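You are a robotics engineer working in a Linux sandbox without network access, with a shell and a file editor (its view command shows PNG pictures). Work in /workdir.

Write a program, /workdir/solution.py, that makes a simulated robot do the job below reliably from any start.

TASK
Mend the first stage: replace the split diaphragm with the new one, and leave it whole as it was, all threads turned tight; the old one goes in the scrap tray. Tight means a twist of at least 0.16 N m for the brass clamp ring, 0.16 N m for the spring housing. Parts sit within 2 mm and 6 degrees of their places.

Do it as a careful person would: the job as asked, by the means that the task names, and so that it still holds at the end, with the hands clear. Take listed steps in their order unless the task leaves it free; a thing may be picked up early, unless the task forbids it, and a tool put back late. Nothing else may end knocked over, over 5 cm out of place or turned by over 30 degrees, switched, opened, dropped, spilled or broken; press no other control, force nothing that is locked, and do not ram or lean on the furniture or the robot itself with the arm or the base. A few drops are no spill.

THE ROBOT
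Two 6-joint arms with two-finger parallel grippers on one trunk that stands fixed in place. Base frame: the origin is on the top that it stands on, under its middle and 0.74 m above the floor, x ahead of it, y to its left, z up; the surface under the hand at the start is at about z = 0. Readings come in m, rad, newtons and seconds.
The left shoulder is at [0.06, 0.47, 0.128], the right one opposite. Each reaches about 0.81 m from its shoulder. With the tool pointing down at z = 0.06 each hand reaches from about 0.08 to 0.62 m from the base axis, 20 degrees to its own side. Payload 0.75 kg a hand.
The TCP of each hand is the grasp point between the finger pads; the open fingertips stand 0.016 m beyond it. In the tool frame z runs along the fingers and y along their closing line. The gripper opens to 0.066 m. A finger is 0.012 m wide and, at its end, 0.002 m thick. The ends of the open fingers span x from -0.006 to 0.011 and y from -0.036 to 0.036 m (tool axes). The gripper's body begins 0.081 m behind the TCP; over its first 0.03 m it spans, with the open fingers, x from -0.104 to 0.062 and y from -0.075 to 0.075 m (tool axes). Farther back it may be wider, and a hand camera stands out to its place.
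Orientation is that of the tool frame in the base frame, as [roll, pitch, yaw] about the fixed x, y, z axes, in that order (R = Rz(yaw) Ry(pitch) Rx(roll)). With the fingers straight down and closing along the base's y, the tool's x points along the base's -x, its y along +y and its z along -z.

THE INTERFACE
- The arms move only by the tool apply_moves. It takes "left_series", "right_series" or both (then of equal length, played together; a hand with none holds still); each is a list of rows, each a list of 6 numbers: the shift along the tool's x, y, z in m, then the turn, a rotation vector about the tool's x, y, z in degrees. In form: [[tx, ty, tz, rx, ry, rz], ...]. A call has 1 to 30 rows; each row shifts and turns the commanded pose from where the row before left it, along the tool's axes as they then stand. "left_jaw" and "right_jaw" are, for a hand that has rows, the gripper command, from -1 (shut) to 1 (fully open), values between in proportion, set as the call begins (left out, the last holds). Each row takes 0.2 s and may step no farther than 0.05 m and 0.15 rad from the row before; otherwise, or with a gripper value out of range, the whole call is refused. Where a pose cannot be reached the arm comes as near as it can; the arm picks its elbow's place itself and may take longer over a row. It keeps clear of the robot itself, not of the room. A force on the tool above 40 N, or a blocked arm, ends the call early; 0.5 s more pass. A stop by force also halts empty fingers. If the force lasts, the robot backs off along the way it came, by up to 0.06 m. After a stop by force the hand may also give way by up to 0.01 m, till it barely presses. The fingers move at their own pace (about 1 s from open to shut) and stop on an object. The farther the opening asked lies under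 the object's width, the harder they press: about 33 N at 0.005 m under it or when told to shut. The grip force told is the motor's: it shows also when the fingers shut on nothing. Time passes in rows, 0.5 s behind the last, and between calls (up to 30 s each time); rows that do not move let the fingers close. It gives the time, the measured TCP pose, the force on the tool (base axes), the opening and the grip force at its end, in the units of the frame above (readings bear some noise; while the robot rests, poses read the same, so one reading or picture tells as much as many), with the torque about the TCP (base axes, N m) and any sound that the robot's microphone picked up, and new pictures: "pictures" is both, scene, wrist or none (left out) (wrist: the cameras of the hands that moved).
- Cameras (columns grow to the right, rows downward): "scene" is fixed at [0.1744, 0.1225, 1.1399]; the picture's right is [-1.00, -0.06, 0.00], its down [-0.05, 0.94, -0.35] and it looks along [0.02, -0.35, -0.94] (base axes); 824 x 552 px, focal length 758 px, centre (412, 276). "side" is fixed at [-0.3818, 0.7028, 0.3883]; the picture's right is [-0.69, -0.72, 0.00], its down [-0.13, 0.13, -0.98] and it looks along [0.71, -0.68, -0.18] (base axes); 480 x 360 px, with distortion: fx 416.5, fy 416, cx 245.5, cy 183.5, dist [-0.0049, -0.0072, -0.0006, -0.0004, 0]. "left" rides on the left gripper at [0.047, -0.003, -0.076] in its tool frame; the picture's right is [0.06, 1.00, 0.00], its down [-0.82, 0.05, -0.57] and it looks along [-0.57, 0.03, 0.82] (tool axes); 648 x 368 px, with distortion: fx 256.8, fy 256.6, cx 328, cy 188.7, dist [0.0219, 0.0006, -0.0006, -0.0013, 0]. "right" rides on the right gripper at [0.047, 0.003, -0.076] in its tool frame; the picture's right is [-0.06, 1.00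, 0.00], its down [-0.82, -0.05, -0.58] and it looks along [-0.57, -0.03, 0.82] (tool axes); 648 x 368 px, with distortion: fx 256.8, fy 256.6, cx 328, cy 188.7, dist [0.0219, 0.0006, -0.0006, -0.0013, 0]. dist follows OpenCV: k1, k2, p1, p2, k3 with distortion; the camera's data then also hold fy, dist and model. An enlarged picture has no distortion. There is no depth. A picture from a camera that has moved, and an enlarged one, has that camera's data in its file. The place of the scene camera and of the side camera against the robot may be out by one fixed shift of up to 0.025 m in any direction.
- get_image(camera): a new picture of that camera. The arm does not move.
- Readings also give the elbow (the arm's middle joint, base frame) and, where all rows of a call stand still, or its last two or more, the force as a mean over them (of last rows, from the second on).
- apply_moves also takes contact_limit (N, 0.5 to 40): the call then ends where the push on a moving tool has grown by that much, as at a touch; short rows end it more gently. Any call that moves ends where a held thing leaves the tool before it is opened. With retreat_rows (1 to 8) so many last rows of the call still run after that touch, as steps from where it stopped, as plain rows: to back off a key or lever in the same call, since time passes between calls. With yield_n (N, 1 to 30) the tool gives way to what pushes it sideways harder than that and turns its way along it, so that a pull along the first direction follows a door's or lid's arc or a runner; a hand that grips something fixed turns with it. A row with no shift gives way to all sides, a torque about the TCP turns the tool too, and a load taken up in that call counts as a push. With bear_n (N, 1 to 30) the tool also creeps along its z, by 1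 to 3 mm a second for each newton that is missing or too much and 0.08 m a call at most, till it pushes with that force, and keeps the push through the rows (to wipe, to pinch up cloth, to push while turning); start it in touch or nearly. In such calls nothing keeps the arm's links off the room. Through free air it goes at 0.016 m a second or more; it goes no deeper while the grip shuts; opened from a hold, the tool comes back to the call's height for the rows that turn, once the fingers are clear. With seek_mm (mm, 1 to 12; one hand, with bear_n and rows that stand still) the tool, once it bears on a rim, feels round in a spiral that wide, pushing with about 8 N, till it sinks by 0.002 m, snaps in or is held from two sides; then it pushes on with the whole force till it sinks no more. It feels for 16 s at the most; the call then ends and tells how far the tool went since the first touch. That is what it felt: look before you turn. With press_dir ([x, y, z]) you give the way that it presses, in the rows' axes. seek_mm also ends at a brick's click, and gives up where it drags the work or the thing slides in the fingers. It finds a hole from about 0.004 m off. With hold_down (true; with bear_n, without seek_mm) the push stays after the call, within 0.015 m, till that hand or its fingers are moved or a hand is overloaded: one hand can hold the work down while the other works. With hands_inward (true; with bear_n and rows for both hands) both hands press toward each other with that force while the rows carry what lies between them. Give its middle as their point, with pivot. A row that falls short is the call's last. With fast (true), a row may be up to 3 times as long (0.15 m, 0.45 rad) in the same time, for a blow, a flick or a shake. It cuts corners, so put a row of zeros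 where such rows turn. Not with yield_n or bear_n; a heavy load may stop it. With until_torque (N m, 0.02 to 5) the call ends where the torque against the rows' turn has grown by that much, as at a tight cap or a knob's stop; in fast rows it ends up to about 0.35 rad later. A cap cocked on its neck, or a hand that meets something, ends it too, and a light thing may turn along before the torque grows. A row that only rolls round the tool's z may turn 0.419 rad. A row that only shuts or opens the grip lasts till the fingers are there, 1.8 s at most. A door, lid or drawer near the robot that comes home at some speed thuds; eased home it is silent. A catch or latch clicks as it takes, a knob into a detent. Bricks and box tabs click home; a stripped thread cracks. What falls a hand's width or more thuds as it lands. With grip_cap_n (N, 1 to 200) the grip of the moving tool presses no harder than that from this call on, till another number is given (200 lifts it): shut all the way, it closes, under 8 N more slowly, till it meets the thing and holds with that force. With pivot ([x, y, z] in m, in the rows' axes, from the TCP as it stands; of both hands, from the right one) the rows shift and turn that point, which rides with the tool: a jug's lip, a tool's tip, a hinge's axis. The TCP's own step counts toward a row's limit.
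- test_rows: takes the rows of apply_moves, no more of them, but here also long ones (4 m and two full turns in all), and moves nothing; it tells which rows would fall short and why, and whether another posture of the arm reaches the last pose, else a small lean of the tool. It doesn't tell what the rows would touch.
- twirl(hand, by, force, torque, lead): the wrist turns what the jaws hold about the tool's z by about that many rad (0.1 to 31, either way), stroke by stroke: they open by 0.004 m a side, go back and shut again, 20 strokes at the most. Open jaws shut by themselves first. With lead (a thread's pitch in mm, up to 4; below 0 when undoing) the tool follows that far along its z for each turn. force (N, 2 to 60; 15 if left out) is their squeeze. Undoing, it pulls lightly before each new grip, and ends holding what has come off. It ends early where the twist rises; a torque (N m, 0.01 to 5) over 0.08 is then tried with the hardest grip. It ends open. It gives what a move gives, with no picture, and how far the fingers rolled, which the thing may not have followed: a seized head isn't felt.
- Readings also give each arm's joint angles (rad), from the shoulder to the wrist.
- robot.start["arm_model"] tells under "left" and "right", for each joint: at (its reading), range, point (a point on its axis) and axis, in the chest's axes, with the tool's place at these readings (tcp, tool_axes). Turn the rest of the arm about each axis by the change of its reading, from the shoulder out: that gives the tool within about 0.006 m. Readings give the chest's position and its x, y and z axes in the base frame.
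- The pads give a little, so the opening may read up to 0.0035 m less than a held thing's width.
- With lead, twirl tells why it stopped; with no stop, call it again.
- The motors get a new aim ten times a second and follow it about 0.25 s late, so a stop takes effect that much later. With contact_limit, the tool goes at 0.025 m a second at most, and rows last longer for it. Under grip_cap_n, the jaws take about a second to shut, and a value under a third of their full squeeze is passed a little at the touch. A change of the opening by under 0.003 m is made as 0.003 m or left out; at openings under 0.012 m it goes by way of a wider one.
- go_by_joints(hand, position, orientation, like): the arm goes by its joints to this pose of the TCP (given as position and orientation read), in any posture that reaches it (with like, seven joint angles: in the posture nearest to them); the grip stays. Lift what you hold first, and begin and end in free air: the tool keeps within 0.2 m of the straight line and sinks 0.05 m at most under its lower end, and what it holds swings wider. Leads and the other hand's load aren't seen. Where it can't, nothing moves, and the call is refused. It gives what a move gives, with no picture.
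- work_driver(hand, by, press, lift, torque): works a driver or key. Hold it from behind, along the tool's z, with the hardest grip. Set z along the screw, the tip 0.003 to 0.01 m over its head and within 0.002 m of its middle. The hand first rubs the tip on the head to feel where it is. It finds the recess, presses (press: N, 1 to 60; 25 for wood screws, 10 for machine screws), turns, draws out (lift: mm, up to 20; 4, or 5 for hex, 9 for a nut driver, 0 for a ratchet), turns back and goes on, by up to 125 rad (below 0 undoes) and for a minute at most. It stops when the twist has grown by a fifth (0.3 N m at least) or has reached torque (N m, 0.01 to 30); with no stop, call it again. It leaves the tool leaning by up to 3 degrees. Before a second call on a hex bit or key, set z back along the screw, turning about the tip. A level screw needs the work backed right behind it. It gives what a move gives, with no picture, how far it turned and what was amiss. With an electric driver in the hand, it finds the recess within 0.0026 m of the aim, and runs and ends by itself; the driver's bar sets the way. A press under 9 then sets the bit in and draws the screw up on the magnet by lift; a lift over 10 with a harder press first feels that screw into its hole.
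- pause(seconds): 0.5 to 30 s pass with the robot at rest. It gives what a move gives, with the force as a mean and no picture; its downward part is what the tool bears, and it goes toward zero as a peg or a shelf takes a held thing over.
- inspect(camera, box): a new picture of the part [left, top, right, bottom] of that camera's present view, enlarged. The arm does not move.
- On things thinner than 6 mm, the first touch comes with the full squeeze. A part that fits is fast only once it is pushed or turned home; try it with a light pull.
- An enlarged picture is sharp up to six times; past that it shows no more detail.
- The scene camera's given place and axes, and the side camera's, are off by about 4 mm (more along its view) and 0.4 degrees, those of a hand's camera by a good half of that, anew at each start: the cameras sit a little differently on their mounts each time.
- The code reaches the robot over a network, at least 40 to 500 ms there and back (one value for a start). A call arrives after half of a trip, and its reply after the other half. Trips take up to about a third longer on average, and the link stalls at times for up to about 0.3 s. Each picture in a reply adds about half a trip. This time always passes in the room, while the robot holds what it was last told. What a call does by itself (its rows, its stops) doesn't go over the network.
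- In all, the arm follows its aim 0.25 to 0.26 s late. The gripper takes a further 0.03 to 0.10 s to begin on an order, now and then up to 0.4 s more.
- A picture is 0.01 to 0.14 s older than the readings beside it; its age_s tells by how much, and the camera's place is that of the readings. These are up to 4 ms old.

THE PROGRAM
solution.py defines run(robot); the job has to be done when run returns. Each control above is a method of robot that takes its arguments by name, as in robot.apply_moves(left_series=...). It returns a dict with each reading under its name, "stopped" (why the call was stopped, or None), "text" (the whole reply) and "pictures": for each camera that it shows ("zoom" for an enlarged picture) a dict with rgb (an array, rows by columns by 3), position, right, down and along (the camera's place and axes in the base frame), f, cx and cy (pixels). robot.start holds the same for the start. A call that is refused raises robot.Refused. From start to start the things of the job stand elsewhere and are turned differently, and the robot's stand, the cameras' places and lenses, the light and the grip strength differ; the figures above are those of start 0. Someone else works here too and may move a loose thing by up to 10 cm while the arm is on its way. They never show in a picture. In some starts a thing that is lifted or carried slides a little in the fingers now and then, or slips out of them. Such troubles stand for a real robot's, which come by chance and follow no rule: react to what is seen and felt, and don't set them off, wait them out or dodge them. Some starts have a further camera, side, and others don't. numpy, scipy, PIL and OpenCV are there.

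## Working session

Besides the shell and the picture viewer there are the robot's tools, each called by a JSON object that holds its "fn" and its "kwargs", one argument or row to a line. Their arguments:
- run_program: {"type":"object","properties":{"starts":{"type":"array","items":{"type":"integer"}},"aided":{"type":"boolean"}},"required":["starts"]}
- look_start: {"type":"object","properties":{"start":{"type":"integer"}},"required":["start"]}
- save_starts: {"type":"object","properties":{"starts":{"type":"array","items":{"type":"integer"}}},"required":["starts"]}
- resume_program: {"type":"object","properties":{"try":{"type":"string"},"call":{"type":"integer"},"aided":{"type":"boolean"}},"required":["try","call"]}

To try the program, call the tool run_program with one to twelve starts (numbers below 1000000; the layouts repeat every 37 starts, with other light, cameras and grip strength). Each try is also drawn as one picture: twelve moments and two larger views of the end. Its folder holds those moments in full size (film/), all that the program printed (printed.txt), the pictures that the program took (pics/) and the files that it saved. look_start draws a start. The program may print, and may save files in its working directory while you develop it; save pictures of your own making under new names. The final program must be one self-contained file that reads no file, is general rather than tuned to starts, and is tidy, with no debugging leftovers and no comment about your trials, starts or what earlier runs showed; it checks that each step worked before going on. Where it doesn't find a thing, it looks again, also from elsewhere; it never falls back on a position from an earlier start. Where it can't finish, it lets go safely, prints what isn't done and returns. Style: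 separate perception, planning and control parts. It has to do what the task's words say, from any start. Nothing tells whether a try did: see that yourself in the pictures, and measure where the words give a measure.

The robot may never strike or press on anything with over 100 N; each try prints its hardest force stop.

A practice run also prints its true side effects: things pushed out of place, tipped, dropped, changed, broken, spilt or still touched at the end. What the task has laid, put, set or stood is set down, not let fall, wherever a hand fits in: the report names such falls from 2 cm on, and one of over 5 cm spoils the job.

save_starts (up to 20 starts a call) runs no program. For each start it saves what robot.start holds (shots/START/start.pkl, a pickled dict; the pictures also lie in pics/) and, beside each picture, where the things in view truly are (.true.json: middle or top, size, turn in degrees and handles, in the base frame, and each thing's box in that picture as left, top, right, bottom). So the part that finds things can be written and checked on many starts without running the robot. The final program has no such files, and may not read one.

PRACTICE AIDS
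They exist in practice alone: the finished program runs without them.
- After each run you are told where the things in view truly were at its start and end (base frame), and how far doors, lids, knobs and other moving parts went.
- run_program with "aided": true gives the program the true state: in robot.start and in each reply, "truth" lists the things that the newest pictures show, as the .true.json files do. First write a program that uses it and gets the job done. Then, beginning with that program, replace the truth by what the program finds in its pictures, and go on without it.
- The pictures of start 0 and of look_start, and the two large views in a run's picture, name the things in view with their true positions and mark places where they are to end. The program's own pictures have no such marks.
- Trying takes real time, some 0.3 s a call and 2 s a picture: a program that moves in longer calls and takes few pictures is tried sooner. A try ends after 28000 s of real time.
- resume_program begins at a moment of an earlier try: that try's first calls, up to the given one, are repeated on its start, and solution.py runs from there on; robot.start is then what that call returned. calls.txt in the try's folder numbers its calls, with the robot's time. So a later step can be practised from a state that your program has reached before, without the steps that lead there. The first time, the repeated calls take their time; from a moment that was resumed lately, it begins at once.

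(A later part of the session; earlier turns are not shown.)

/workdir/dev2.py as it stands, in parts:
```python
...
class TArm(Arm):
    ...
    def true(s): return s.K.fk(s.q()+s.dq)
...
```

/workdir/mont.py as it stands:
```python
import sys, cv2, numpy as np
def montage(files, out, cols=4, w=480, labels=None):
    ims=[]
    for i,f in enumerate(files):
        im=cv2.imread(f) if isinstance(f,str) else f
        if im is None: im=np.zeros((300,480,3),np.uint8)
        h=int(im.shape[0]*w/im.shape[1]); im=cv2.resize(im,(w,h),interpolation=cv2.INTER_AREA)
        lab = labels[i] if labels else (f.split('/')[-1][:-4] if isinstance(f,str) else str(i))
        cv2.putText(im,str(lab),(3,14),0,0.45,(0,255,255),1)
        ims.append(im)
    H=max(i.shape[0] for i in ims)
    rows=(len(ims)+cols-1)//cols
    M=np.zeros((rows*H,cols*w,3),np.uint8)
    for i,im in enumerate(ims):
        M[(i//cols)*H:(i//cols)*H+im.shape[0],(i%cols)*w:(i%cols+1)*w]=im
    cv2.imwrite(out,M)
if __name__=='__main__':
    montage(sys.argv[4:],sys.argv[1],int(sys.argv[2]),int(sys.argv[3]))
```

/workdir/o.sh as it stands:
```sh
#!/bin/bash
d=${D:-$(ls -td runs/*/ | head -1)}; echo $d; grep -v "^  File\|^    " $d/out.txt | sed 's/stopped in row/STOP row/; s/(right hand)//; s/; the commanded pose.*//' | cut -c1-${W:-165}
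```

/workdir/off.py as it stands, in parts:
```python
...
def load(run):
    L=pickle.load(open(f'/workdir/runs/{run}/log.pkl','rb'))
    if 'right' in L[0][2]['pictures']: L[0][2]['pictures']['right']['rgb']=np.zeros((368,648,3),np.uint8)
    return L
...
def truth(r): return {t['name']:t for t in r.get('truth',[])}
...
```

```bash
cd /workdir && D=runs/020_start0 W=150 ./o.sh | awk 'NR>120'; cat runs/020_start0/printed.txt | tail -20; cd runs/020_start0; python3 ../../mont.py ../../pics/m.png 4 400 c232_zoom.png c238_zoom.png c242_zoom.png c243_zoom.png c244_zoom.png c254_zoom.png c258_zoom.png c272_zoom.png c306_zoom.png c307_zoom.png c345_zoom.png c370_zoom.png c371_zoom.png c396_zoom.png c397_zoom.png c398_zoom.png
```

```text
  #254 truth new [268, -321, 90] yaw 14 tilt 0 ; first [272, -318, 0] yaw -115 tilt 0
#255 relax t=315 p=[ 273.1 -312.9   88.7] tilt=[-0.3 -0.4] j6=0.04 F=[0, 0, -2] Tz=-0.02 w=7.5 g=32  
#256 open t=316 p=[ 273.2 -313.    88.8] tilt=[-0.3 -0.5] j6=0.04 F=[1, 1, -2] Tz=0.03 w=21.5 g=0  
#257 up t=317 p=[ 273.1 -313.4  107.7] tilt=[-0.2 -0.8] j6=0.04 F=[0, -1, -7] Tz=-0.04 w=21.5 g=0  
  #258 truth new [270, -320, 84] yaw 12 tilt 18 ; first [272, -318, 0] yaw -115 tilt 0
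== mark 258 stage stage 8
#259 hover thrust ring t=320 p=[ 132.9 -220.6   17. ] tilt=[-0.8 -0.3] j6=0.04 F=[1, 2, 4] Tz=-0.03 w=65.5 g=0  
  #260 truth white [132, -223, 0] yaw -77 tilt 0 ; first [272, -318, 0] yaw -115 tilt 0
#265 at thrust ring True [ 131.128 -219.557   -0.062] t=327 p=[ 131.8 -218.9    0.2] tilt=[-0.9 -0.2] j6=0.05 F=[-2, -7, 0] Tz=0.04 w=65.5 g=0  
#266 shut t=328 p=[ 130.8 -219.1    0.1] tilt=[-0.9  0. ] j6=0.04 F=[-2, -6, 0] Tz=0.08 w=24.1 g=34  
  #267 truth white [132, -223, 0] yaw -77 tilt 0 ; first [272, -318, 0] yaw -115 tilt 0
#268 lift t=330 p=[ 130.3 -218.6   13.3] tilt=[-0.7  0.1] j6=0.03 F=[1, -2, -8] Tz=-0.01 w=24.1 g=33  
#270 over stack t=334 p=[ 272.  -312.1  121.5] tilt=[0.5 0.3] j6=0.02 F=[-6, -4, -3] Tz=0.02 w=24.1 g=33  
holder [ 0.273 -0.313  1.153] 58
  #272 truth white [271, -317, 121] yaw -115 tilt 1 ; first [272, -318, 0] yaw -115 tilt 0
== mark 273 insert stage 8
#278 entry True [ 272.983 -313.031 1153.489] t=340 p=[ 273.  -313.4   99.4] tilt=[0.6 0.1] j6=0.02 F=[-1, -1, 3] Tz=-0.02 w=24.1 g=33  
#279 press t=341 p=[ 272.9 -313.1   97.1] tilt=[0.4 0.5] j6=0.02 F=[-4, -3, 0] Tz=0.02 w=24.1 g=33  
#280 press t=342 p=[ 273.6 -312.7   96.2] tilt=[0.6 0.2] j6=0.02 F=[4, 1, 4] Tz=0.04 w=24.1 g=33  
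#281 press t=343 p=[ 273.5 -313.    94.6] tilt=[0.6 0.1] j6=0.02 F=[2, 2, 5] Tz=-0.02 w=24.1 g=33  
#282 press t=344 p=[ 273.3 -313.    93. ] tilt=[0.7 0. ] j6=0.02 F=[2, 2, 10] Tz=-0.02 w=24.1 g=33  
#283 press t=345 p=[ 273.8 -312.5   92.2] tilt=[ 0.9 -0.2] j6=0.02 F=[2, 2, 11] Tz=-0.01 w=24.1 g=33  
#284 press t=346 p=[ 274.  -312.4   92. ] tilt=[ 0.9 -0.2] j6=0.02 F=[3, 2, 12] Tz=-0.01 w=24.1 g=33  
#285 press t=347 p=[ 274.3 -312.2   91. ] tilt=[ 1.  -0.4] j6=0.02 F=[2, 1, 12] Tz=-0.01 w=24.1 g=33  
#286 press t=348 p=[ 274.6 -312.    90.5] tilt=[ 1.1 -0.6] j6=0.02 F=[1, 1, 12] Tz=-0.02 w=24.1 g=33  
#287 press t=349 p=[ 275.  -311.7   89.8] tilt=[ 1.1 -0.6] j6=0.02 F=[0, 0, 15] Tz=0.0 w=24.1 g=32  
#288 in t=350 p=[ 275.1 -311.6   89.4] tilt=[ 1.1 -0.6] j6=0.02 F=[0, 1, 16] Tz=0.02 w=24.1 g=33  
  #289 truth white [274, -317, 87] yaw -114 tilt 13 ; first [272, -318, 0] yaw -115 tilt 0
#290 relax t=351 p=[ 275.1 -311.6   89.3] tilt=[ 1.2 -0.6] j6=0.02 F=[0, 0, 2] Tz=0.01 w=24.1 g=33  
#291 open t=352 p=[ 275.2 -311.6   89.4] tilt=[ 1.2 -0.7] j6=0.02 F=[0, 0, -1] Tz=0.01 w=39.1 g=0  
#292 up t=354 p=[ 275.4 -312.1  106.7] tilt=[ 1.2 -1. ] j6=0.02 F=[-1, 0, -7] Tz=0.0 w=39.1 g=0  
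  #293 truth white [274, -317, 85] yaw -115 tilt 16 ; first [272, -318, 0] yaw -115 tilt 0
== mark 293 stage stage 9
#294 hover clamp ring t=357 p=[ 171.8 -142.7   24.3] tilt=[-0.9 -0. ] j6=0.04 F=[1, 4, 4] Tz=0.0 w=66.1 g=0  
  #295 truth brass [173, -146, 0] yaw -178 tilt 0 ; first [272, -318, 0] yaw -115 tilt 0
#299 at clamp ring True [ 170.757 -141.852   -1.289] t=361 p=[ 170.6 -142.2   -1.6] tilt=[-0.1 -0.1] j6=0.03 F=[2, 3, 5] Tz=0.07 w=51.9 g=0  
#300 shut t=362 p=[ 170.5 -141.4   -1.5] tilt=[ 0.  -0.1] j6=0.03 F=[1, 2, 1] Tz=-0.02 w=37.7 g=33  
  #301 truth brass [173, -146, 0] yaw -178 tilt 0 ; first [272, -318, 0] yaw -115 tilt 0
#302 lift t=364 p=[ 169.9 -141.6    9.5] tilt=[0.1 0.1] j6=0.02 F=[0, -2, -9] Tz=-0.02 w=37.7 g=33  
#304 over stack t=368 p=[ 271.  -311.5  124.9] tilt=[ 0.5 -0.3] j6=0.03 F=[6, 5, -1] Tz=-0.02 w=37.7 g=33  
holder [ 0.273 -0.313  1.154] 62
  #306 truth brass [271, -317, 126] yaw 147 tilt 1 ; first [272, -318, 0] yaw -115 tilt 0
== mark 307 insert stage 9
#311 entry True [ 272.833 -313.125 1153.887] t=374 p=[ 273.  -312.8  100.3] tilt=[ 0.8 -0.2] j6=0.01 F=[-4, -5, 1] Tz=0.05 w=37.7 g=33  
#312 press t=376 p=[ 272.2 -313.4   97.4] tilt=[ 0.7 -0.1] j6=0.01 F=[4, 4, 3] Tz=-0.02 w=37.7 g=33  
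#313 press t=377 p=[ 272.7 -313.3   95.8] tilt=[ 0.9 -0.4] j6=0.01 F=[3, 2, 3] Tz=-0.02 w=37.7 g=33  
#314 press t=378 p=[ 272.9 -313.2   93.7] tilt=[ 0.7 -0.2] j6=0.01 F=[-6, -4, -2] Tz=-0.01 w=37.7 g=33  
#315 press t=379 p=[ 272.5 -313.5   91.4] tilt=[ 0.8 -0.3] j6=0.01 F=[4, 3, 4] Tz=0.03 w=37.7 g=33  
#316 press t=381 p=[ 272.2 -313.6   89.2] tilt=[ 0.9 -0.5] j6=0.01 F=[3, 2, 3] Tz=0.04 w=37.7 g=33  
#317 press t=382 p=[ 272.7 -313.2   87.1] tilt=[ 0.8 -0.3] j6=0.01 F=[-4, -4, 0] Tz=0.01 w=37.7 g=34  
#318 press t=383 p=[ 272.9 -312.8   85.5] tilt=[ 1.  -0.4] j6=0.01 F=[4, 4, 9] Tz=-0.02 w=37.7 g=33  
#319 in t=384 p=[ 272.9 -312.8   85.5] tilt=[ 1.2 -0.6] j6=0.01 F=[3, 4, 14] Tz=0.02 w=37.7 g=34  
  #320 truth brass [272, -318, 87] yaw 147 tilt 0 ; first [272, -318, 0] yaw -115 tilt 0
== mark 320 screw stage 9
#321 do t=388 p=[ 273.2 -312.4   84.2] tilt=[ 1.3 -0.8] j6=2.87 F=[3, 3, 8] Tz=0.03 w=37.7 g=33  
  #322 truth brass [272, -318, 86] yaw -16 tilt 0 ; first [272, -318, 0] yaw -115 tilt 0
#324 back t=392 p=[ 273.4 -312.5   84.5] tilt=[ 1.2 -0.9] j6=-2.87 F=[6, 4, -1] Tz=0.0 w=49.6 g=0  
#324 at clamp ring True [ 273.271 -312.192   84.319] t=392 p=[ 273.7 -312.3   84.2] tilt=[ 1.2 -0.9] j6=-2.87 F=[6, 4, -1] Tz=0.0 w=49.6 g=0  
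#325 shut t=394 p=[ 273.3 -312.5   84.3] tilt=[ 1.2 -0.8] j6=-2.88 F=[4, 2, 0] Tz=-0.01 w=38.3 g=33  
#326 do t=397 p=[ 272.9 -313.    84.4] tilt=[ 1.3 -0.8] j6=-0.72 F=[0, 0, -1] Tz=-0.04 w=37.7 g=31 STOP row 13 : the torque grew by the amount asked
  #327 truth brass [272, -318, 86] yaw -127 tilt 0 ; first [272, -318, 0] yaw -115 tilt 0
#328 relax t=398 p=[ 272.9 -313.1   84.3] tilt=[ 1.3 -0.8] j6=-0.73 F=[4, 5, 3] Tz=-0.06 w=37.7 g=32  
#329 open t=399 p=[ 272.8 -312.9   84.4] tilt=[ 1.4 -0.8] j6=-0.73 F=[-1, 1, 0] Tz=0.01 w=51.6 g=0  
#330 up t=400 p=[ 272.6 -313.3  111.5] tilt=[ 1.6 -1.1] j6=-0.74 F=[-1, 0, -7] Tz=-0.01 w=51.6 g=0  
  #331 truth brass [272, -318, 86] yaw -127 tilt 0 ; first [272, -318, 0] yaw -115 tilt 0
== mark 331 stage stage 10
#333 hover spring pad t=404 p=[ 151.2 -182.3   29.6] tilt=[-0.6 -0.5] j6=0.04 F=[1, 2, 4] Tz=-0.03 w=65.8 g=0  
  #334 truth black [152, -185, 0] yaw -80 tilt 0 ; first [272, -318, 0] yaw -115 tilt 0
#338 at spring pad True [ 151.1   -181.11    -0.052] t=408 p=[ 151.5 -180.7   -0.3] tilt=[ 0.3 -0.1] j6=0.03 F=[1, 2, 5] Tz=0.03 w=24.1 g=0  
#339 shut t=410 p=[ 150.5 -181.2   -1.1] tilt=[0.2 0.3] j6=0.02 F=[0, 1, 5] Tz=-0.04 w=8.7 g=33  
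  #340 truth black [152, -185, 0] yaw -80 tilt 0 ; first [272, -318, 0] yaw -115 tilt 0
#341 lift t=411 p=[ 149.9 -181.8   11.3] tilt=[0.2 0.3] j6=0.02 F=[0, -1, -6] Tz=0.02 w=8.7 g=33  
#343 over stack t=415 p=[ 274.7 -312.3  124.6] tilt=[0.  0.1] j6=0.02 F=[-7, -5, -4] Tz=-0.04 w=8.7 g=33  
holder [ 0.273 -0.313  1.154] 62
  #345 truth black [274, -317, 125] yaw -117 tilt 0 ; first [272, -318, 0] yaw -115 tilt 0
== mark 346 insert stage 10
#350 entry True [ 272.799 -313.206 1154.246] t=421 p=[ 273.  -313.5  102.2] tilt=[ 0.1 -0.1] j6=0.02 F=[0, -1, 4] Tz=0.01 w=8.7 g=33  
#351 press t=422 p=[ 271.9 -314.1   99.4] tilt=[0. 0.] j6=0.02 F=[3, 1, 4] Tz=-0.03 w=8.7 g=33  
#352 in t=423 p=[ 272.6 -313.8   98.9] tilt=[ 0.2 -0.2] j6=0.02 F=[3, 0, 11] Tz=-0.02 w=8.7 g=33  
  #353 truth black [272, -319, 99] yaw -117 tilt 0 ; first [272, -318, 0] yaw -115 tilt 0
#354 relax t=424 p=[ 272.6 -313.8   98.9] tilt=[ 0.2 -0.3] j6=0.03 F=[2, 2, 2] Tz=0.04 w=8.7 g=33  
#355 open t=426 p=[ 272.6 -313.7   99. ] tilt=[ 0.2 -0.3] j6=0.03 F=[0, 0, -1] Tz=0.02 w=23.8 g=0  
#356 up t=427 p=[ 271.8 -313.6  120.3] tilt=[ 0.5 -0.2] j6=0.03 F=[0, 0, -7] Tz=-0.02 w=23.8 g=0  
  #357 truth black [275, -317, 94] yaw -117 tilt 17 ; first [272, -318, 0] yaw -115 tilt 0
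== mark 357 stage stage 11
#358 hover spring with its guide t=430 p=[ 120.9 -273.1   46.6] tilt=[-0.2 -0.2] j6=0.03 F=[0, 2, 6] Tz=0.05 w=66.1 g=0  
  #359 truth main [121, -274, 0] yaw -78 tilt 0 ; red [121, -274, 23] yaw -78 tilt 0 ; first [272, -318, 0] yaw -115 tilt 0
#363 at spring with its guide True [ 120.439 -269.827    0.091] t=435 p=[ 120.4 -269.3    0.1] tilt=[-0.3 -0.3] j6=0.04 F=[2, 1, 6] Tz=-0.03 w=31.9 g=
#364 shut t=436 p=[ 120.2 -270.2   -0.2] tilt=[-0.2 -0.3] j6=0.04 F=[-1, 2, 11] Tz=-0.03 w=17.4 g=33  
  #365 truth main [121, -274, 0] yaw -78 tilt 0 ; red [121, -274, 23] yaw -78 tilt 0 ; first [272, -318, 0] yaw -115 tilt 0
#366 lift t=438 p=[ 119.9 -270.4   13.4] tilt=[ 0.1 -0.2] j6=0.03 F=[0, -1, -9] Tz=0.07 w=17.4 g=34  
#368 over stack t=442 p=[ 276.9 -311.   131.5] tilt=[0.  0.2] j6=0.02 F=[-8, -4, -3] Tz=-0.01 w=17.4 g=33  
holder [ 0.273 -0.313  1.154] 53
  #370 truth main [277, -316, 132] yaw -115 tilt 1 ; red [277, -317, 155] yaw -114 tilt 1 ; first [272, -318, 0] yaw -115 tilt 0
== mark 371 insert stage 11
#375 entry True [ 272.893 -312.926 1154.134] t=447 p=[ 272.7 -312.6  114.1] tilt=[ 0.4 -0.3] j6=0.03 F=[1, 2, 4] Tz=-0.01 w=17.4 g=33  
#376 press t=448 p=[ 273.2 -312.5  113.4] tilt=[ 0.3 -0.3] j6=0.03 F=[-1, 0, 2] Tz=-0.02 w=17.4 g=33  
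#377 press t=450 p=[ 273.8 -312.6  112.2] tilt=[ 0.5 -0.5] j6=0.03 F=[3, 3, 5] Tz=-0.02 w=17.4 g=33  
#378 press t=450 p=[ 273.8 -312.5  111.6] tilt=[ 0.5 -0.6] j6=0.03 F=[4, 2, 9] Tz=-0.01 w=17.4 g=33  
#379 in t=452 p=[ 274.  -312.4  111.3] tilt=[ 0.5 -0.6] j6=0.03 F=[6, 3, 10] Tz=0.0 w=17.4 g=33  
  #380 truth main [274, -318, 112] yaw -115 tilt 1 ; red [273, -318, 134] yaw -114 tilt 1 ; first [272, -318, 0] yaw -115 tilt 0
#381 relax t=452 p=[ 273.9 -312.1  111.7] tilt=[ 0.7 -0.7] j6=0.03 F=[2, 1, 0] Tz=-0.01 w=17.4 g=33  
#382 open t=453 p=[ 273.6 -311.6  111.7] tilt=[ 0.8 -0.6] j6=0.03 F=[4, 3, 0] Tz=-0.05 w=32.5 g=0  
#383 up t=455 p=[ 271.8 -311.8  158.5] tilt=[ 1.3 -1. ] j6=0.03 F=[-1, -1, -7] Tz=-0.01 w=32.5 g=0  
  #384 truth main [272, -318, 102] yaw -112 tilt 0 ; red [272, -318, 124] yaw -112 tilt 0 ; first [272, -318, 0] yaw -115 tilt 0
== mark 384 stage stage 12
#385 hover spring housing t=458 p=[188.9 -69.7  77.3] tilt=[-0.8 -0. ] j6=0.03 F=[2, 2, 5] Tz=-0.03 w=66.1 g=0  
  #386 truth spring [194, -73, 0] yaw 129 tilt 0 ; first [272, -318, 0] yaw -115 tilt 0
#390 at spring housing True [190.678 -67.791   0.262] t=463 p=[190.2 -68.2   0.3] tilt=[-0.1 -0.1] j6=0.03 F=[1, 2, 5] Tz=-0.02 w=62.1 g=0  
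#391 shut t=465 p=[190.4 -67.8   0.1] tilt=[-0.1 -0.1] j6=0.02 F=[0, 1, 0] Tz=0.03 w=48.1 g=33  
  #392 truth spring [193, -73, 0] yaw 129 tilt 0 ; first [272, -318, 0] yaw -115 tilt 0
#393 lift t=466 p=[189.9 -69.1   7.9] tilt=[-0.6  0.1] j6=0.03 F=[0, -2, -8] Tz=-0.02 w=48.1 g=33  
#395 over stack t=471 p=[ 274.3 -312.1  165.3] tilt=[ 0.6 -0.5] j6=0.02 F=[6, 6, 1] Tz=-0.05 w=48.1 g=33  
holder [ 0.273 -0.313  1.154] 47
  #397 truth spring [273, -318, 164] yaw 93 tilt 1 ; first [272, -318, 0] yaw -115 tilt 0
== mark 398 insert stage 12
#402 entry True [ 272.962 -313.098 1154.038] t=477 p=[ 273.  -313.3  140. ] tilt=[ 1.  -1.1] j6=0.03 F=[1, 3, 2] Tz=-0.01 w=48.1 g=33  
#406 entry t=485 p=[ 272.9 -313.1   83.7] tilt=[ 1.1 -1.2] j6=0.03 F=[-1, 1, 2] Tz=-0.07 w=48.1 g=33  
#407 press t=486 p=[ 273.2 -313.    81.3] tilt=[ 0.9 -0.8] j6=0.03 F=[-3, -2, 1] Tz=0.0 w=48.1 g=33  
#408 press t=487 p=[ 273.  -312.8   79.5] tilt=[ 0.7 -0.6] j6=0.03 F=[-7, -5, -4] Tz=-0.01 w=48.1 g=33  
#409 in t=488 p=[ 273.4 -312.3   78.8] tilt=[ 0.8 -0.7] j6=0.03 F=[3, 2, 6] Tz=-0.01 w=48.1 g=33  
  #410 truth spring [272, -318, 78] yaw 93 tilt 0 ; first [272, -318, 0] yaw -115 tilt 0
== mark 410 screw stage 12
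#411 do t=492 p=[ 273.2 -313.    78.1] tilt=[ 0.5 -1. ] j6=2.87 F=[1, 3, 4] Tz=0.08 w=48.1 g=33  
  #412 truth spring [272, -318, 78] yaw -70 tilt 0 ; first [272, -318, 0] yaw -115 tilt 0
#414 back t=497 p=[ 273.  -312.2   78.6] tilt=[ 0.5 -1.1] j6=-2.87 F=[0, 0, -2] Tz=0.01 w=60.3 g=0  
#414 at spring housing True [ 272.987 -312.492   77.611] t=497 p=[ 273.6 -311.9   78.6] tilt=[ 0.5 -1.1] j6=-2.87 F=[0, 0, -2] Tz=0.01 w=60.3 g=0  
#415 shut t=498 p=[ 273.1 -312.8   77.8] tilt=[ 0.3 -1.1] j6=-2.87 F=[-2, -1, -1] Tz=0.02 w=47.3 g=33  
#416 do t=505 p=[ 273.2 -312.9   77.9] tilt=[ 0.3 -1.2] j6=2.87 F=[4, 0, 0] Tz=0.03 w=47.6 g=33  
  #417 truth spring [272, -318, 76] yaw -38 tilt 0 ; first [272, -318, 0] yaw -115 tilt 0
#419 back t=510 p=[ 272.4 -312.2   78.8] tilt=[ 0.1 -1.2] j6=-2.88 F=[4, 3, -1] Tz=-0.03 w=60.6 g=0  
#421 at spring housing True [ 273.025 -312.821   77.657] t=512 p=[ 272.3 -312.8   78.8] tilt=[ 0.2 -1.3] j6=-2.88 F=[8, 5, 1] Tz=-0.04 w=60.6 g=0  
#422 shut t=513 p=[ 273.1 -312.8   77.6] tilt=[ 0.1 -1.4] j6=-2.88 F=[3, 3, 0] Tz=0.02 w=48.1 g=32  
#423 do t=520 p=[ 274.7 -314.6   77.9] tilt=[-0.2 -1.7] j6=2.87 F=[6, 0, 0] Tz=0.04 w=47.6 g=31  
  #424 truth spring [273, -320, 75] yaw -12 tilt 0 ; first [273, -320, 0] yaw -117 tilt 0
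#426 back t=525 p=[ 275.1 -315.6   79. ] tilt=[-0.4 -1.7] j6=-2.87 F=[2, 2, -2] Tz=0.03 w=59.7 g=0  
#427 at spring housing True [ 274.549 -314.224   77.797] t=526 p=[ 274.3 -315.    78.9] tilt=[-0.2 -1.9] j6=-2.88 F=[6, 4, 2] Tz=-0.01 w=59.7 g=0  
#428 shut t=527 p=[ 274.7 -314.9   77.7] tilt=[-0.2 -1.9] j6=-2.88 F=[2, 1, 1] Tz=-0.02 w=48.1 g=33  
#429 do t=534 p=[ 274.7 -314.6   78. ] tilt=[-0.3 -2. ] j6=2.87 F=[-1, 0, 0] Tz=0.13 w=48.4 g=33  
  #430 truth spring [273, -320, 73] yaw 17 tilt 0 ; first [273, -320, 0] yaw -117 tilt 0
#432 back t=539 p=[ 275.5 -314.8   79.5] tilt=[-0.  -2.3] j6=-2.87 F=[3, 2, -2] Tz=-0.06 w=60.3 g=0  
#434 at spring housing True [ 274.785 -314.424   77.69 ] t=541 p=[ 274.3 -314.3   77.7] tilt=[ 0.1 -2.7] j6=-2.88 F=[7, 6, 2] Tz=-0.06 w=60.3 g=0  
#435 shut t=542 p=[ 275.  -314.9   77.5] tilt=[ 0.1 -2.8] j6=-2.88 F=[6, 5, -2] Tz=-0.01 w=48.1 g=33  
#436 do t=549 p=[ 274.3 -314.2   79. ] tilt=[ 0.2 -2.8] j6=2.27 F=[-2, -1, 1] Tz=-0.35 w=47.8 g=31 STOP row 27 : the torque grew by the amount asked
  #437 truth spring [273, -320, 72] yaw 90 tilt 0 ; first [273, -320, 0] yaw -117 tilt 0
#438 relax t=550 p=[ 274.3 -314.2   78.9] tilt=[ 0.2 -2.8] j6=2.27 F=[3, 2, 6] Tz=-0.24 w=47.6 g=32  
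#439 open t=551 p=[ 275.2 -313.8   78.8] tilt=[ 0.3 -3. ] j6=2.26 F=[3, 2, 2] Tz=-0.04 w=61.8 g=0  
#440 up t=553 p=[ 274.5 -314.6  147.5] tilt=[ 0.5 -3.4] j6=2.24 F=[0, 0, -6] Tz=0.01 w=61.8 g=0  
  #441 truth spring [273, -320, 72] yaw 90 tilt 0 ; first [273, -320, 0] yaw -117 tilt 0
== mark 441 stage stage 13
```

View /workdir/pics/m.png

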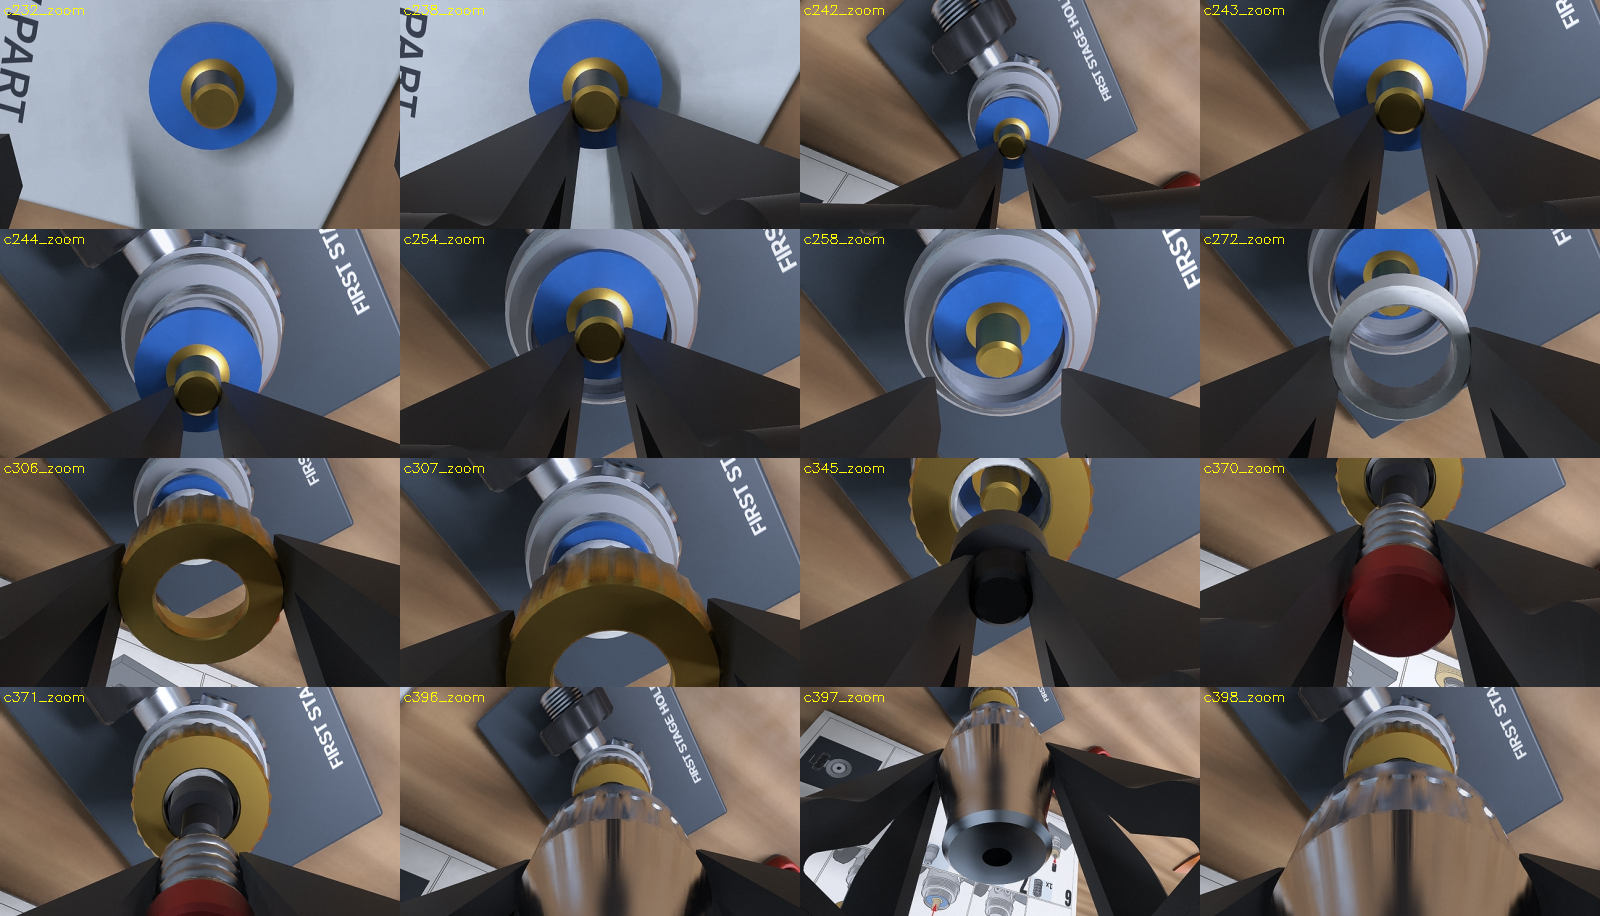

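```bash
cd /workdir && python3 - <<'E'
from off import *
L=load('020_start0')
for t in L[441][2]['truth']: print(t)
for t in L[0][2]['truth']: print(t)
print(L[436][2]['text'][-900:])
print(L[436][2].keys())
for i,(n,k,d) in enumerate(L[:30]): print(i,n,list(d['pictures']))
L=load('012_start4')
for i,(n,k,d) in enumerate(L):
    t=truth(d)
    if 'reducer scrap' in t: print(i,d.get('time_s'),t['reducer scrap'])
E
ls runs/011_start4 runs/012_start4
```

```text
{'name': 'first stage body', 'centre': [0.273, -0.32, 0.045], 'size': [0.144, 0.116, 0.09], 'yaw': -117.0, 'tilt': 0, 'foot_top_z': [0.0, 0.09]}
{'name': 'new diaphragm', 'centre': [0.273, -0.321, 0.091], 'size': [0.026, 0.026, 0.013], 'yaw': 6.0, 'tilt': 0, 'foot_top_z': [0.085, 0.098]}
{'name': 'spring housing', 'centre': [0.273, -0.32, 0.108], 'size': [0.048, 0.048, 0.071], 'yaw': 90.0, 'tilt': 0, 'foot_top_z': [0.072, 0.144]}
{'name': 'reducer scrap', 'top': [0.305, -0.116, 0.004], 'size': [0.104, 0.084], 'yaw': -102.0}
{'name': 'first stage leaflet', 'centre': [0.485, -0.27, 0.133], 'size': [0.42, 0.193, 0.265], 'yaw': -87.0, 'tilt': 0, 'foot_top_z': [0.0, 0.265]}
{'name': 'new part board', 'centre': [0.276, -0.49, 0.009], 'size': [0.09, 0.09, 0.017], 'yaw': -112.0, 'tilt': 0, 'foot_top_z': [0.0, 0.017]}
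{'name': 'scrap tray', 'centre': [0.305, -0.116, 0.011], 'size': [0.11, 0.09, 0.022], 'yaw': -102.0, 'tilt': 0, 'foot_top_z': [0.0, 0.022]}
{'name': 'orange towel', 'centre': [0.248, 0.31, 0.019], 'corners': [[0.162, 0.346, 0.003], [0.32, 0.213, 0.004], [0.371, 0.225, 0.003], [0.223, 0.404, 0.021]], 'top_z': 0.055, 'own_corners': [[0.218, 0.262, 0.003], [0.162, 0.346, 0.003], [0.197, 0.359, 0.04], [0.371, 0.225, 0.003]], 'lies_open': 0.36}
{'name': 'first stage body', 'centre': [0.273, -0.318, 0.045], 'size': [0.144, 0.116, 0.09], 'yaw': -115.0, 'tilt': 0, 'foot_top_z': [0.0, 0.09]}
{'name': 'new diaphragm', 'centre': [0.281, -0.492, 0.023], 'size': [0.026, 0.026, 0.013], 'yaw': -112.0, 'tilt': 0, 'foot_top_z': [0.017, 0.03]}
{'name': 'spring housing', 'centre': [0.273, -0.318, 0.108], 'size': [0.048, 0.048, 0.071], 'yaw': -115.0, 'tilt': 0, 'foot_top_z': [0.072, 0.144]}
{'name': 'reducer scrap', 'top': [0.303, -0.118, 0.004], 'size': [0.104, 0.084], 'yaw': -102.0}
{'name': 'orange towel', 'centre': [0.248, 0.31, 0.019], 'corners': [[0.162, 0.346, 0.003], [0.32, 0.213, 0.004], [0.371, 0.225, 0.003], [0.223, 0.404, 0.021]], 'top_z': 0.055, 'own_corners': [[0.218, 0.262, 0.003], [0.162, 0.346, 0.003], [0.197, 0.359, 0.04], [0.371, 0.225, 0.003]], 'lies_open': 0.36}
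{'name': 'first stage leaflet', 'centre': [0.485, -0.27, 0.133], 'size': [0.42, 0.193, 0.265], 'yaw': -87.0, 'tilt': 0, 'foot_top_z': [0.0, 0.265]}
{'name': 'new part board', 'centre': [0.278, -0.49, 0.009], 'size': [0.09, 0.09, 0.017], 'yaw': -112.0, 'tilt': 0, 'foot_top_z': [0.0, 0.017]}
eft_position: [0.3001, 0.4697, 0.3259]
left_orientation: [3.14, -0.01, 3.138]
left_contact_force: [-0.2, -0.4, 0.7]
left_torque: [0.01, 0.0, -0.02]
left_gripper_width: 0.0661
left_grasp_force: 0.1
left_joint angles: [0.003, -0.335, 0.0, 1.585, -0.002, 1.904, -0.002]
left_elbow: [0.0181, 0.4702, 0.431]
right_position: [0.2754, -0.3229, 0.1087]
right_orientation: [3.077, 0.031, 1.548]
right_contact_force: [-1.6, -0.6, 1.0]
right_torque: [0.06, 0.21, -0.35]
right_gripper_width: 0.0478
right_grasp_force: 31.0
right_joint angles: [0.648, -0.255, 0.0, 2.257, -0.072, 1.108, 2.271]
right_elbow: [0.046, -0.4811, 0.4329]
right joints allow a turn about the tool's z of: [0.698, -5.236]
chest position: [0.0001, 0.0001, 0.1279]
chest axes: [[1.0, 0.0, 0.0], [0.0, 1.0, 0.0], [0.0, 0.0, 1.0]]
stopped in row 27 (right hand): the torque grew by the amount asked; the commanded pose is now the measured one
dict_keys(['stopped', 'text', 'time_s', 'left_position', 'left_orientation', 'left_contact_force', 'left_torque', 'left_gripper_width', 'left_grasp_force', 'left_joint angles', 'left_elbow', 'right_position', 'right_orientation', 'right_contact_force', 'right_torque', 'right_gripper_width', 'right_grasp_force', 'right_joint angles', 'right_elbow', "right joints allow a turn about the tool's z of", 'chest position', 'chest axes', 'stopped in row 27 (right hand)', 'truth', 'pictures', 'rig', 'tag'])
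0 start ['scene', 'right', 'left', 'side']
runs/011_start4:
D.pkl
c001_right.png
c002_zoom.png
c003_right.png
c004_right.png
calls.txt
film
film.png
log.pkl
out.txt
pics
printed.txt
solution.py

runs/012_start4:
D.pkl
c002_right.png
c003_zoom.png
c005_zoom.png
c007_zoom.png
c009_zoom.png
c011_zoom.png
c013_zoom.png
c014_zoom.png
c015_zoom.png
c017_zoom.png
calls.txt
film
film.png
log.pkl
out.txt
pics
printed.txt
solution.pyTraceback (most recent call last):
  File "<stdin>", line 7, in <module>
KeyError: 'pictures'
```

```bash
cd /workdir && python3 - <<'E'
from off import *
import json,glob
for run in ('011_start4','012_start4'):
  L=load(run)
  for i,(n,k,d) in enumerate(L):
    t=truth(d)
    if 'scrap tray' in t: print(run,i,d.get('time_s'),t['scrap tray']['centre'],t['scrap tray']['yaw'])
for s in range(20):
    T={}
    for f in glob.glob(f'shots/{s}/pics/*.true.json'):
        j=json.load(open(f)); j=j if isinstance(j,list) else j.get('things',j)
        for t in j: T[t['name']]=t
    print(s,' | '.join(f"{n[:14]} {[round(v*1e3) for v in (t.get('centre') or t.get('top'))[:2]]} {t.get('yaw','')}" for n,t in T.items() if n not in('reducer scrap','spring housing','new diaphragm')))
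E
```

```text
011_start4 0 0.0 [0.315, -0.132, 0.011] -84.0
011_start4 1 1.8 [0.315, -0.132, 0.011] -84.0
011_start4 2 None [0.315, -0.132, 0.011] -84.0
011_start4 3 5.6 [0.315, -0.132, 0.011] -84.0
011_start4 4 8.0 [0.315, -0.132, 0.011] -84.0
011_start4 5 9.5 [0.315, -0.132, 0.011] -84.0
011_start4 6 11.4 [0.315, -0.132, 0.011] -84.0
011_start4 7 12.9 [0.315, -0.132, 0.011] -84.0
011_start4 8 14.2 [0.315, -0.132, 0.011] -84.0
011_start4 9 15.4 [0.315, -0.132, 0.011] -84.0
011_start4 10 16.7 [0.315, -0.132, 0.011] -84.0
011_start4 11 18.0 [0.315, -0.132, 0.011] -84.0
011_start4 12 19.3 [0.315, -0.132, 0.011] -84.0
011_start4 13 20.5 [0.315, -0.132, 0.011] -84.0
011_start4 14 21.8 [0.315, -0.132, 0.011] -84.0
011_start4 15 23.1 [0.315, -0.132, 0.011] -84.0
011_start4 16 24.4 [0.315, -0.132, 0.011] -84.0
011_start4 17 25.7 [0.315, -0.132, 0.011] -84.0
011_start4 18 26.9 [0.315, -0.132, 0.011] -84.0
011_start4 19 28.3 [0.315, -0.132, 0.011] -84.0
011_start4 20 29.6 [0.315, -0.132, 0.011] -84.0
011_start4 21 31.0 [0.315, -0.132, 0.011] -84.0
011_start4 22 32.2 [0.315, -0.132, 0.011] -84.0
011_start4 23 33.5 [0.315, -0.132, 0.011] -84.0
011_start4 24 34.8 [0.315, -0.132, 0.011] -84.0
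011_start4 25 36.1 [0.315, -0.132, 0.011] -84.0
011_start4 26 37.4 [0.315, -0.132, 0.011] -84.0
011_start4 27 38.6 [0.315, -0.132, 0.011] -84.0
011_start4 28 39.9 [0.315, -0.132, 0.011] -84.0
011_start4 29 41.2 [0.315, -0.132, 0.011] -84.0
011_start4 30 42.5 [0.315, -0.132, 0.011] -84.0
011_start4 31 43.8 [0.315, -0.132, 0.011] -84.0
011_start4 32 47.0 [0.315, -0.132, 0.011] -84.0
011_start4 33 50.7 [0.314, -0.133, 0.011] -85.0
011_start4 34 54.0 [0.314, -0.133, 0.011] -85.0
011_start4 35 57.7 [0.311, -0.135, 0.011] -85.0
011_start4 36 61.0 [0.311, -0.135, 0.011] -85.0
011_start4 37 64.7 [0.311, -0.135, 0.011] -85.0
012_start4 0 0.0 [0.315, -0.132, 0.011] -84.0
012_start4 1 1.6 [0.315, -0.132, 0.011] -84.0
012_start4 2 None [0.315, -0.132, 0.011] -84.0
012_start4 3 None [0.315, -0.132, 0.011] -84.0
012_start4 4 5.1 [0.315, -0.132, 0.011] -84.0
012_start4 5 None [0.315, -0.132, 0.011] -84.0
012_start4 6 9.0 [0.315, -0.132, 0.011] -84.0
012_start4 7 None [0.315, -0.132, 0.011] -84.0
012_start4 8 12.1 [0.315, -0.132, 0.011] -84.0
012_start4 9 None [0.315, -0.132, 0.011] -84.0
012_start4 10 15.7 [0.315, -0.132, 0.011] -84.0
012_start4 11 None [0.315, -0.132, 0.011] -84.0
012_start4 12 18.0 [0.315, -0.132, 0.011] -84.0
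012_start4 13 None [0.315, -0.132, 0.011] -84.0
012_start4 14 None [0.315, -0.132, 0.011] -84.0
012_start4 15 None [0.315, -0.132, 0.011] -84.0
012_start4 16 20.2 [0.315, -0.132, 0.011] -84.0
012_start4 17 None [0.315, -0.132, 0.011] -84.0
012_start4 18 22.1 [0.315, -0.132, 0.011] -84.0
012_start4 19 23.4 [0.315, -0.132, 0.011] -84.0
012_start4 20 24.5 [0.315, -0.132, 0.011] -84.0
012_start4 21 25.6 [0.315, -0.132, 0.011] -84.0
012_start4 22 26.6 [0.315, -0.132, 0.011] -84.0
012_start4 23 27.7 [0.315, -0.132, 0.011] -84.0
012_start4 24 28.8 [0.315, -0.132, 0.011] -84.0
012_start4 25 29.8 [0.315, -0.132, 0.011] -84.0
012_start4 26 30.9 [0.315, -0.132, 0.011] -84.0
012_start4 27 32.0 [0.315, -0.132, 0.011] -84.0
012_start4 28 33.1 [0.315, -0.132, 0.011] -84.0
012_start4 29 34.1 [0.315, -0.132, 0.011] -84.0
012_start4 30 35.2 [0.315, -0.132, 0.011] -84.0
012_start4 31 36.7 [0.315, -0.132, 0.011] -84.0
012_start4 32 38.1 [0.315, -0.132, 0.011] -84.0
012_start4 33 39.6 [0.315, -0.132, 0.011] -84.0
012_start4 34 40.9 [0.315, -0.132, 0.011] -84.0
012_start4 35 42.0 [0.315, -0.132, 0.011] -84.0
012_start4 36 43.2 [0.315, -0.132, 0.011] -84.0
012_start4 37 44.3 [0.315, -0.132, 0.011] -84.0
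012_start4 38 45.4 [0.315, -0.132, 0.011] -84.0
012_start4 39 47.3 [0.315, -0.132, 0.011] -84.0
012_start4 40 48.4 [0.315, -0.132, 0.011] -84.0
012_start4 41 50.2 [0.315, -0.132, 0.011] -84.0
012_start4 42 51.5 [0.315, -0.132, 0.011] -84.0
012_start4 43 52.8 [0.315, -0.132, 0.011] -84.0
012_start4 44 54.0 [0.315, -0.132, 0.011] -84.0
012_start4 45 55.3 [0.315, -0.132, 0.011] -84.0
012_start4 46 56.5 [0.315, -0.132, 0.011] -84.0
012_start4 47 57.4 [0.315, -0.132, 0.011] -84.0
012_start4 48 58.7 [0.315, -0.132, 0.011] -84.0
012_start4 49 60.2 [0.315, -0.132, 0.011] -84.0
012_start4 50 61.6 [0.315, -0.132, 0.011] -84.0
012_start4 51 62.9 [0.315, -0.132, 0.011] -84.0
012_start4 52 64.2 [0.315, -0.132, 0.011] -84.0
012_start4 53 65.2 [0.315, -0.132, 0.011] -84.0
012_start4 54 66.5 [0.315, -0.132, 0.011] -84.0
012_start4 55 67.6 [0.315, -0.132, 0.011] -84.0
012_start4 56 68.6 [0.315, -0.132, 0.011] -84.0
012_start4 57 69.9 [0.315, -0.132, 0.011] -84.0
012_start4 58 71.8 [0.315, -0.132, 0.011] -84.0
012_start4 59 73.3 [0.315, -0.132, 0.011] -84.0
012_start4 60 74.6 [0.315, -0.132, 0.011] -84.0
012_start4 61 75.8 [0.315, -0.132, 0.011] -84.0
012_start4 62 77.1 [0.315, -0.132, 0.011] -84.0
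012_start4 63 78.4 [0.315, -0.132, 0.011] -84.0
012_start4 64 79.7 [0.315, -0.132, 0.011] -84.0
012_start4 65 81.0 [0.315, -0.132, 0.011] -84.0
012_start4 66 82.2 [0.315, -0.132, 0.011] -84.0
012_start4 67 84.1 [0.315, -0.132, 0.011] -84.0
012_start4 68 85.8 [0.315, -0.132, 0.011] -84.0
012_start4 69 87.0 [0.315, -0.132, 0.011] -84.0
012_start4 70 88.1 [0.315, -0.132, 0.011] -84.0
012_start4 71 89.2 [0.315, -0.132, 0.011] -84.0
012_start4 72 90.3 [0.315, -0.132, 0.011] -84.0
012_start4 73 91.4 [0.315, -0.132, 0.011] -84.0
012_start4 74 92.5 [0.315, -0.132, 0.011] -84.0
012_start4 75 93.6 [0.315, -0.132, 0.011] -84.0
012_start4 76 94.8 [0.315, -0.132, 0.011] -84.0
012_start4 77 95.9 [0.315, -0.132, 0.011] -84.0
012_start4 78 97.0 [0.315, -0.132, 0.011] -84.0
012_start4 79 99.1 [0.315, -0.132, 0.011] -84.0
012_start4 80 100.8 [0.315, -0.132, 0.011] -84.0
012_start4 81 102.2 [0.315, -0.132, 0.011] -84.0
012_start4 82 103.5 [0.315, -0.132, 0.011] -84.0
012_start4 83 104.8 [0.315, -0.132, 0.011] -84.0
012_start4 84 106.1 [0.315, -0.132, 0.011] -84.0
012_start4 85 107.3 [0.315, -0.132, 0.011] -84.0
012_start4 86 108.6 [0.315, -0.132, 0.011] -84.0
012_start4 87 109.9 [0.315, -0.132, 0.011] -84.0
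012_start4 88 111.1 [0.315, -0.132, 0.011] -84.0
012_start4 89 112.4 [0.315, -0.132, 0.011] -84.0
012_start4 90 113.7 [0.315, -0.132, 0.011] -84.0
012_start4 91 115.2 [0.315, -0.132, 0.011] -84.0
012_start4 92 116.6 [0.315, -0.132, 0.011] -84.0
012_start4 93 117.9 [0.315, -0.132, 0.011] -84.0
012_start4 94 119.0 [0.315, -0.132, 0.011] -84.0
012_start4 95 120.1 [0.315, -0.132, 0.011] -84.0
012_start4 96 121.1 [0.315, -0.132, 0.011] -84.0
012_start4 97 122.4 [0.315, -0.132, 0.011] -84.0
012_start4 98 123.5 [0.315, -0.132, 0.011] -84.0
012_start4 99 124.5 [0.315, -0.132, 0.011] -84.0
012_start4 100 126.2 [0.315, -0.132, 0.011] -84.0
012_start4 101 127.9 [0.315, -0.132, 0.011] -84.0
012_start4 102 129.3 [0.315, -0.132, 0.011] -84.0
012_start4 103 130.6 [0.315, -0.132, 0.011] -84.0
012_start4 104 131.9 [0.315, -0.132, 0.011] -84.0
012_start4 105 133.2 [0.315, -0.132, 0.011] -84.0
012_start4 106 134.4 [0.315, -0.132, 0.011] -84.0
012_start4 107 135.7 [0.315, -0.132, 0.011] -84.0
012_start4 108 137.0 [0.315, -0.132, 0.011] -84.0
0 first stage bo [273, -318] -115.0 | orange towel [248, 310]  | first stage le [485, -270] -87.0 | new part board [278, -490] -112.0
1 first stage bo [291, -348] -81.0 | first stage le [508, -288] -93.0 | orange towel [247, 310]  | scrap tray [319, -114] -79.0 | new part board [310, -532] -89.0
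2 first stage bo [275, -310] -82.0 | orange towel [248, 310]  | first stage le [505, -304] -98.0 | scrap tray [311, -133] -91.0 | new part board [296, -528] -57.0
3 first stage bo [285, -335] -83.0 | first stage le [506, -318] -85.0 | orange towel [247, 310]  | new part board [304, -487] -81.0 | scrap tray [309, -126] -87.0
4 first stage bo [268, -306] -88.0 | first stage le [512, -342] -83.0 | orange towel [247, 310]  | new part board [313, -533] -112.0 | scrap tray [315, -132] -84.0
5 first stage bo [283, -334] -102.0 | first stage le [493, -335] -91.0 | orange towel [247, 310]  | new part board [268, -534] -109.0
6 first stage bo [278, -300] -110.0 | first stage le [502, -268] -95.0 | orange towel [248, 310]  | new part board [305, -492] -101.0 | scrap tray [303, -123] -87.0
7 first stage bo [273, -298] -99.0 | first stage le [483, -297] -95.0 | scrap tray [310, -140] -90.0 | orange towel [248, 310]  | new part board [292, -516] -59.0
8 first stage bo [273, -301] -79.0 | first stage le [495, -293] -85.0 | new part board [275, -483] -119.0 | orange towel [247, 310]  | scrap tray [308, -132] -97.0
9 first stage bo [283, -315] -127.0 | first stage le [503, -316] -91.0 | new part board [308, -487] -98.0 | orange towel [248, 310]  | scrap tray [332, -103] -80.0
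10 first stage bo [279, -309] -96.0 | new part board [281, -505] -102.0 | orange towel [247, 310]  | first stage le [472, -287] -91.0
11 first stage bo [265, -334] -99.0 | first stage le [479, -359] -88.0 | orange towel [247, 310]  | new part board [291, -504] -87.0
12 first stage bo [271, -309] -69.0 | orange towel [247, 310]  | first stage le [480, -306] -89.0 | new part board [300, -532] -108.0 | scrap tray [306, -128] -91.0
13 first stage bo [269, -350] -92.0 | first stage le [479, -380] -93.0 | new part board [264, -508] -81.0 | orange towel [247, 310]  | scrap tray [307, -100] -86.0
14 first stage bo [284, -302] -73.0 | orange towel [248, 310]  | first stage le [503, -332] -90.0 | scrap tray [320, -143] -86.0 | new part board [257, -535] -73.0
15 first stage bo [289, -328] -80.0 | first stage le [499, -407] -83.0 | new part board [245, -498] -67.0 | orange towel [247, 310]  | scrap tray [350, -103] -92.0
16 first stage bo [280, -314] -106.0 | first stage le [493, -325] -97.0 | orange towel [247, 310]  | new part board [277, -511] -100.0 | scrap tray [301, -146] -84.0
17 first stage bo [264, -313] -109.0 | orange towel [247, 310]  | first stage le [484, -398] -87.0 | new part board [261, -517] -115.0 | scrap tray [308, -137] -93.0
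18 first stage bo [283, -325] -92.0 | first stage le [501, -308] -85.0 | new part board [285, -507] -66.0 | orange towel [248, 310]  | scrap tray [313, -112] -77.0
19 first stage bo [280, -325] -81.0 | first stage le [485, -339] -89.0 | new part board [280, -515] -93.0 | orange towel [247, 310]  | scrap tray [311, -146] -85.0
```

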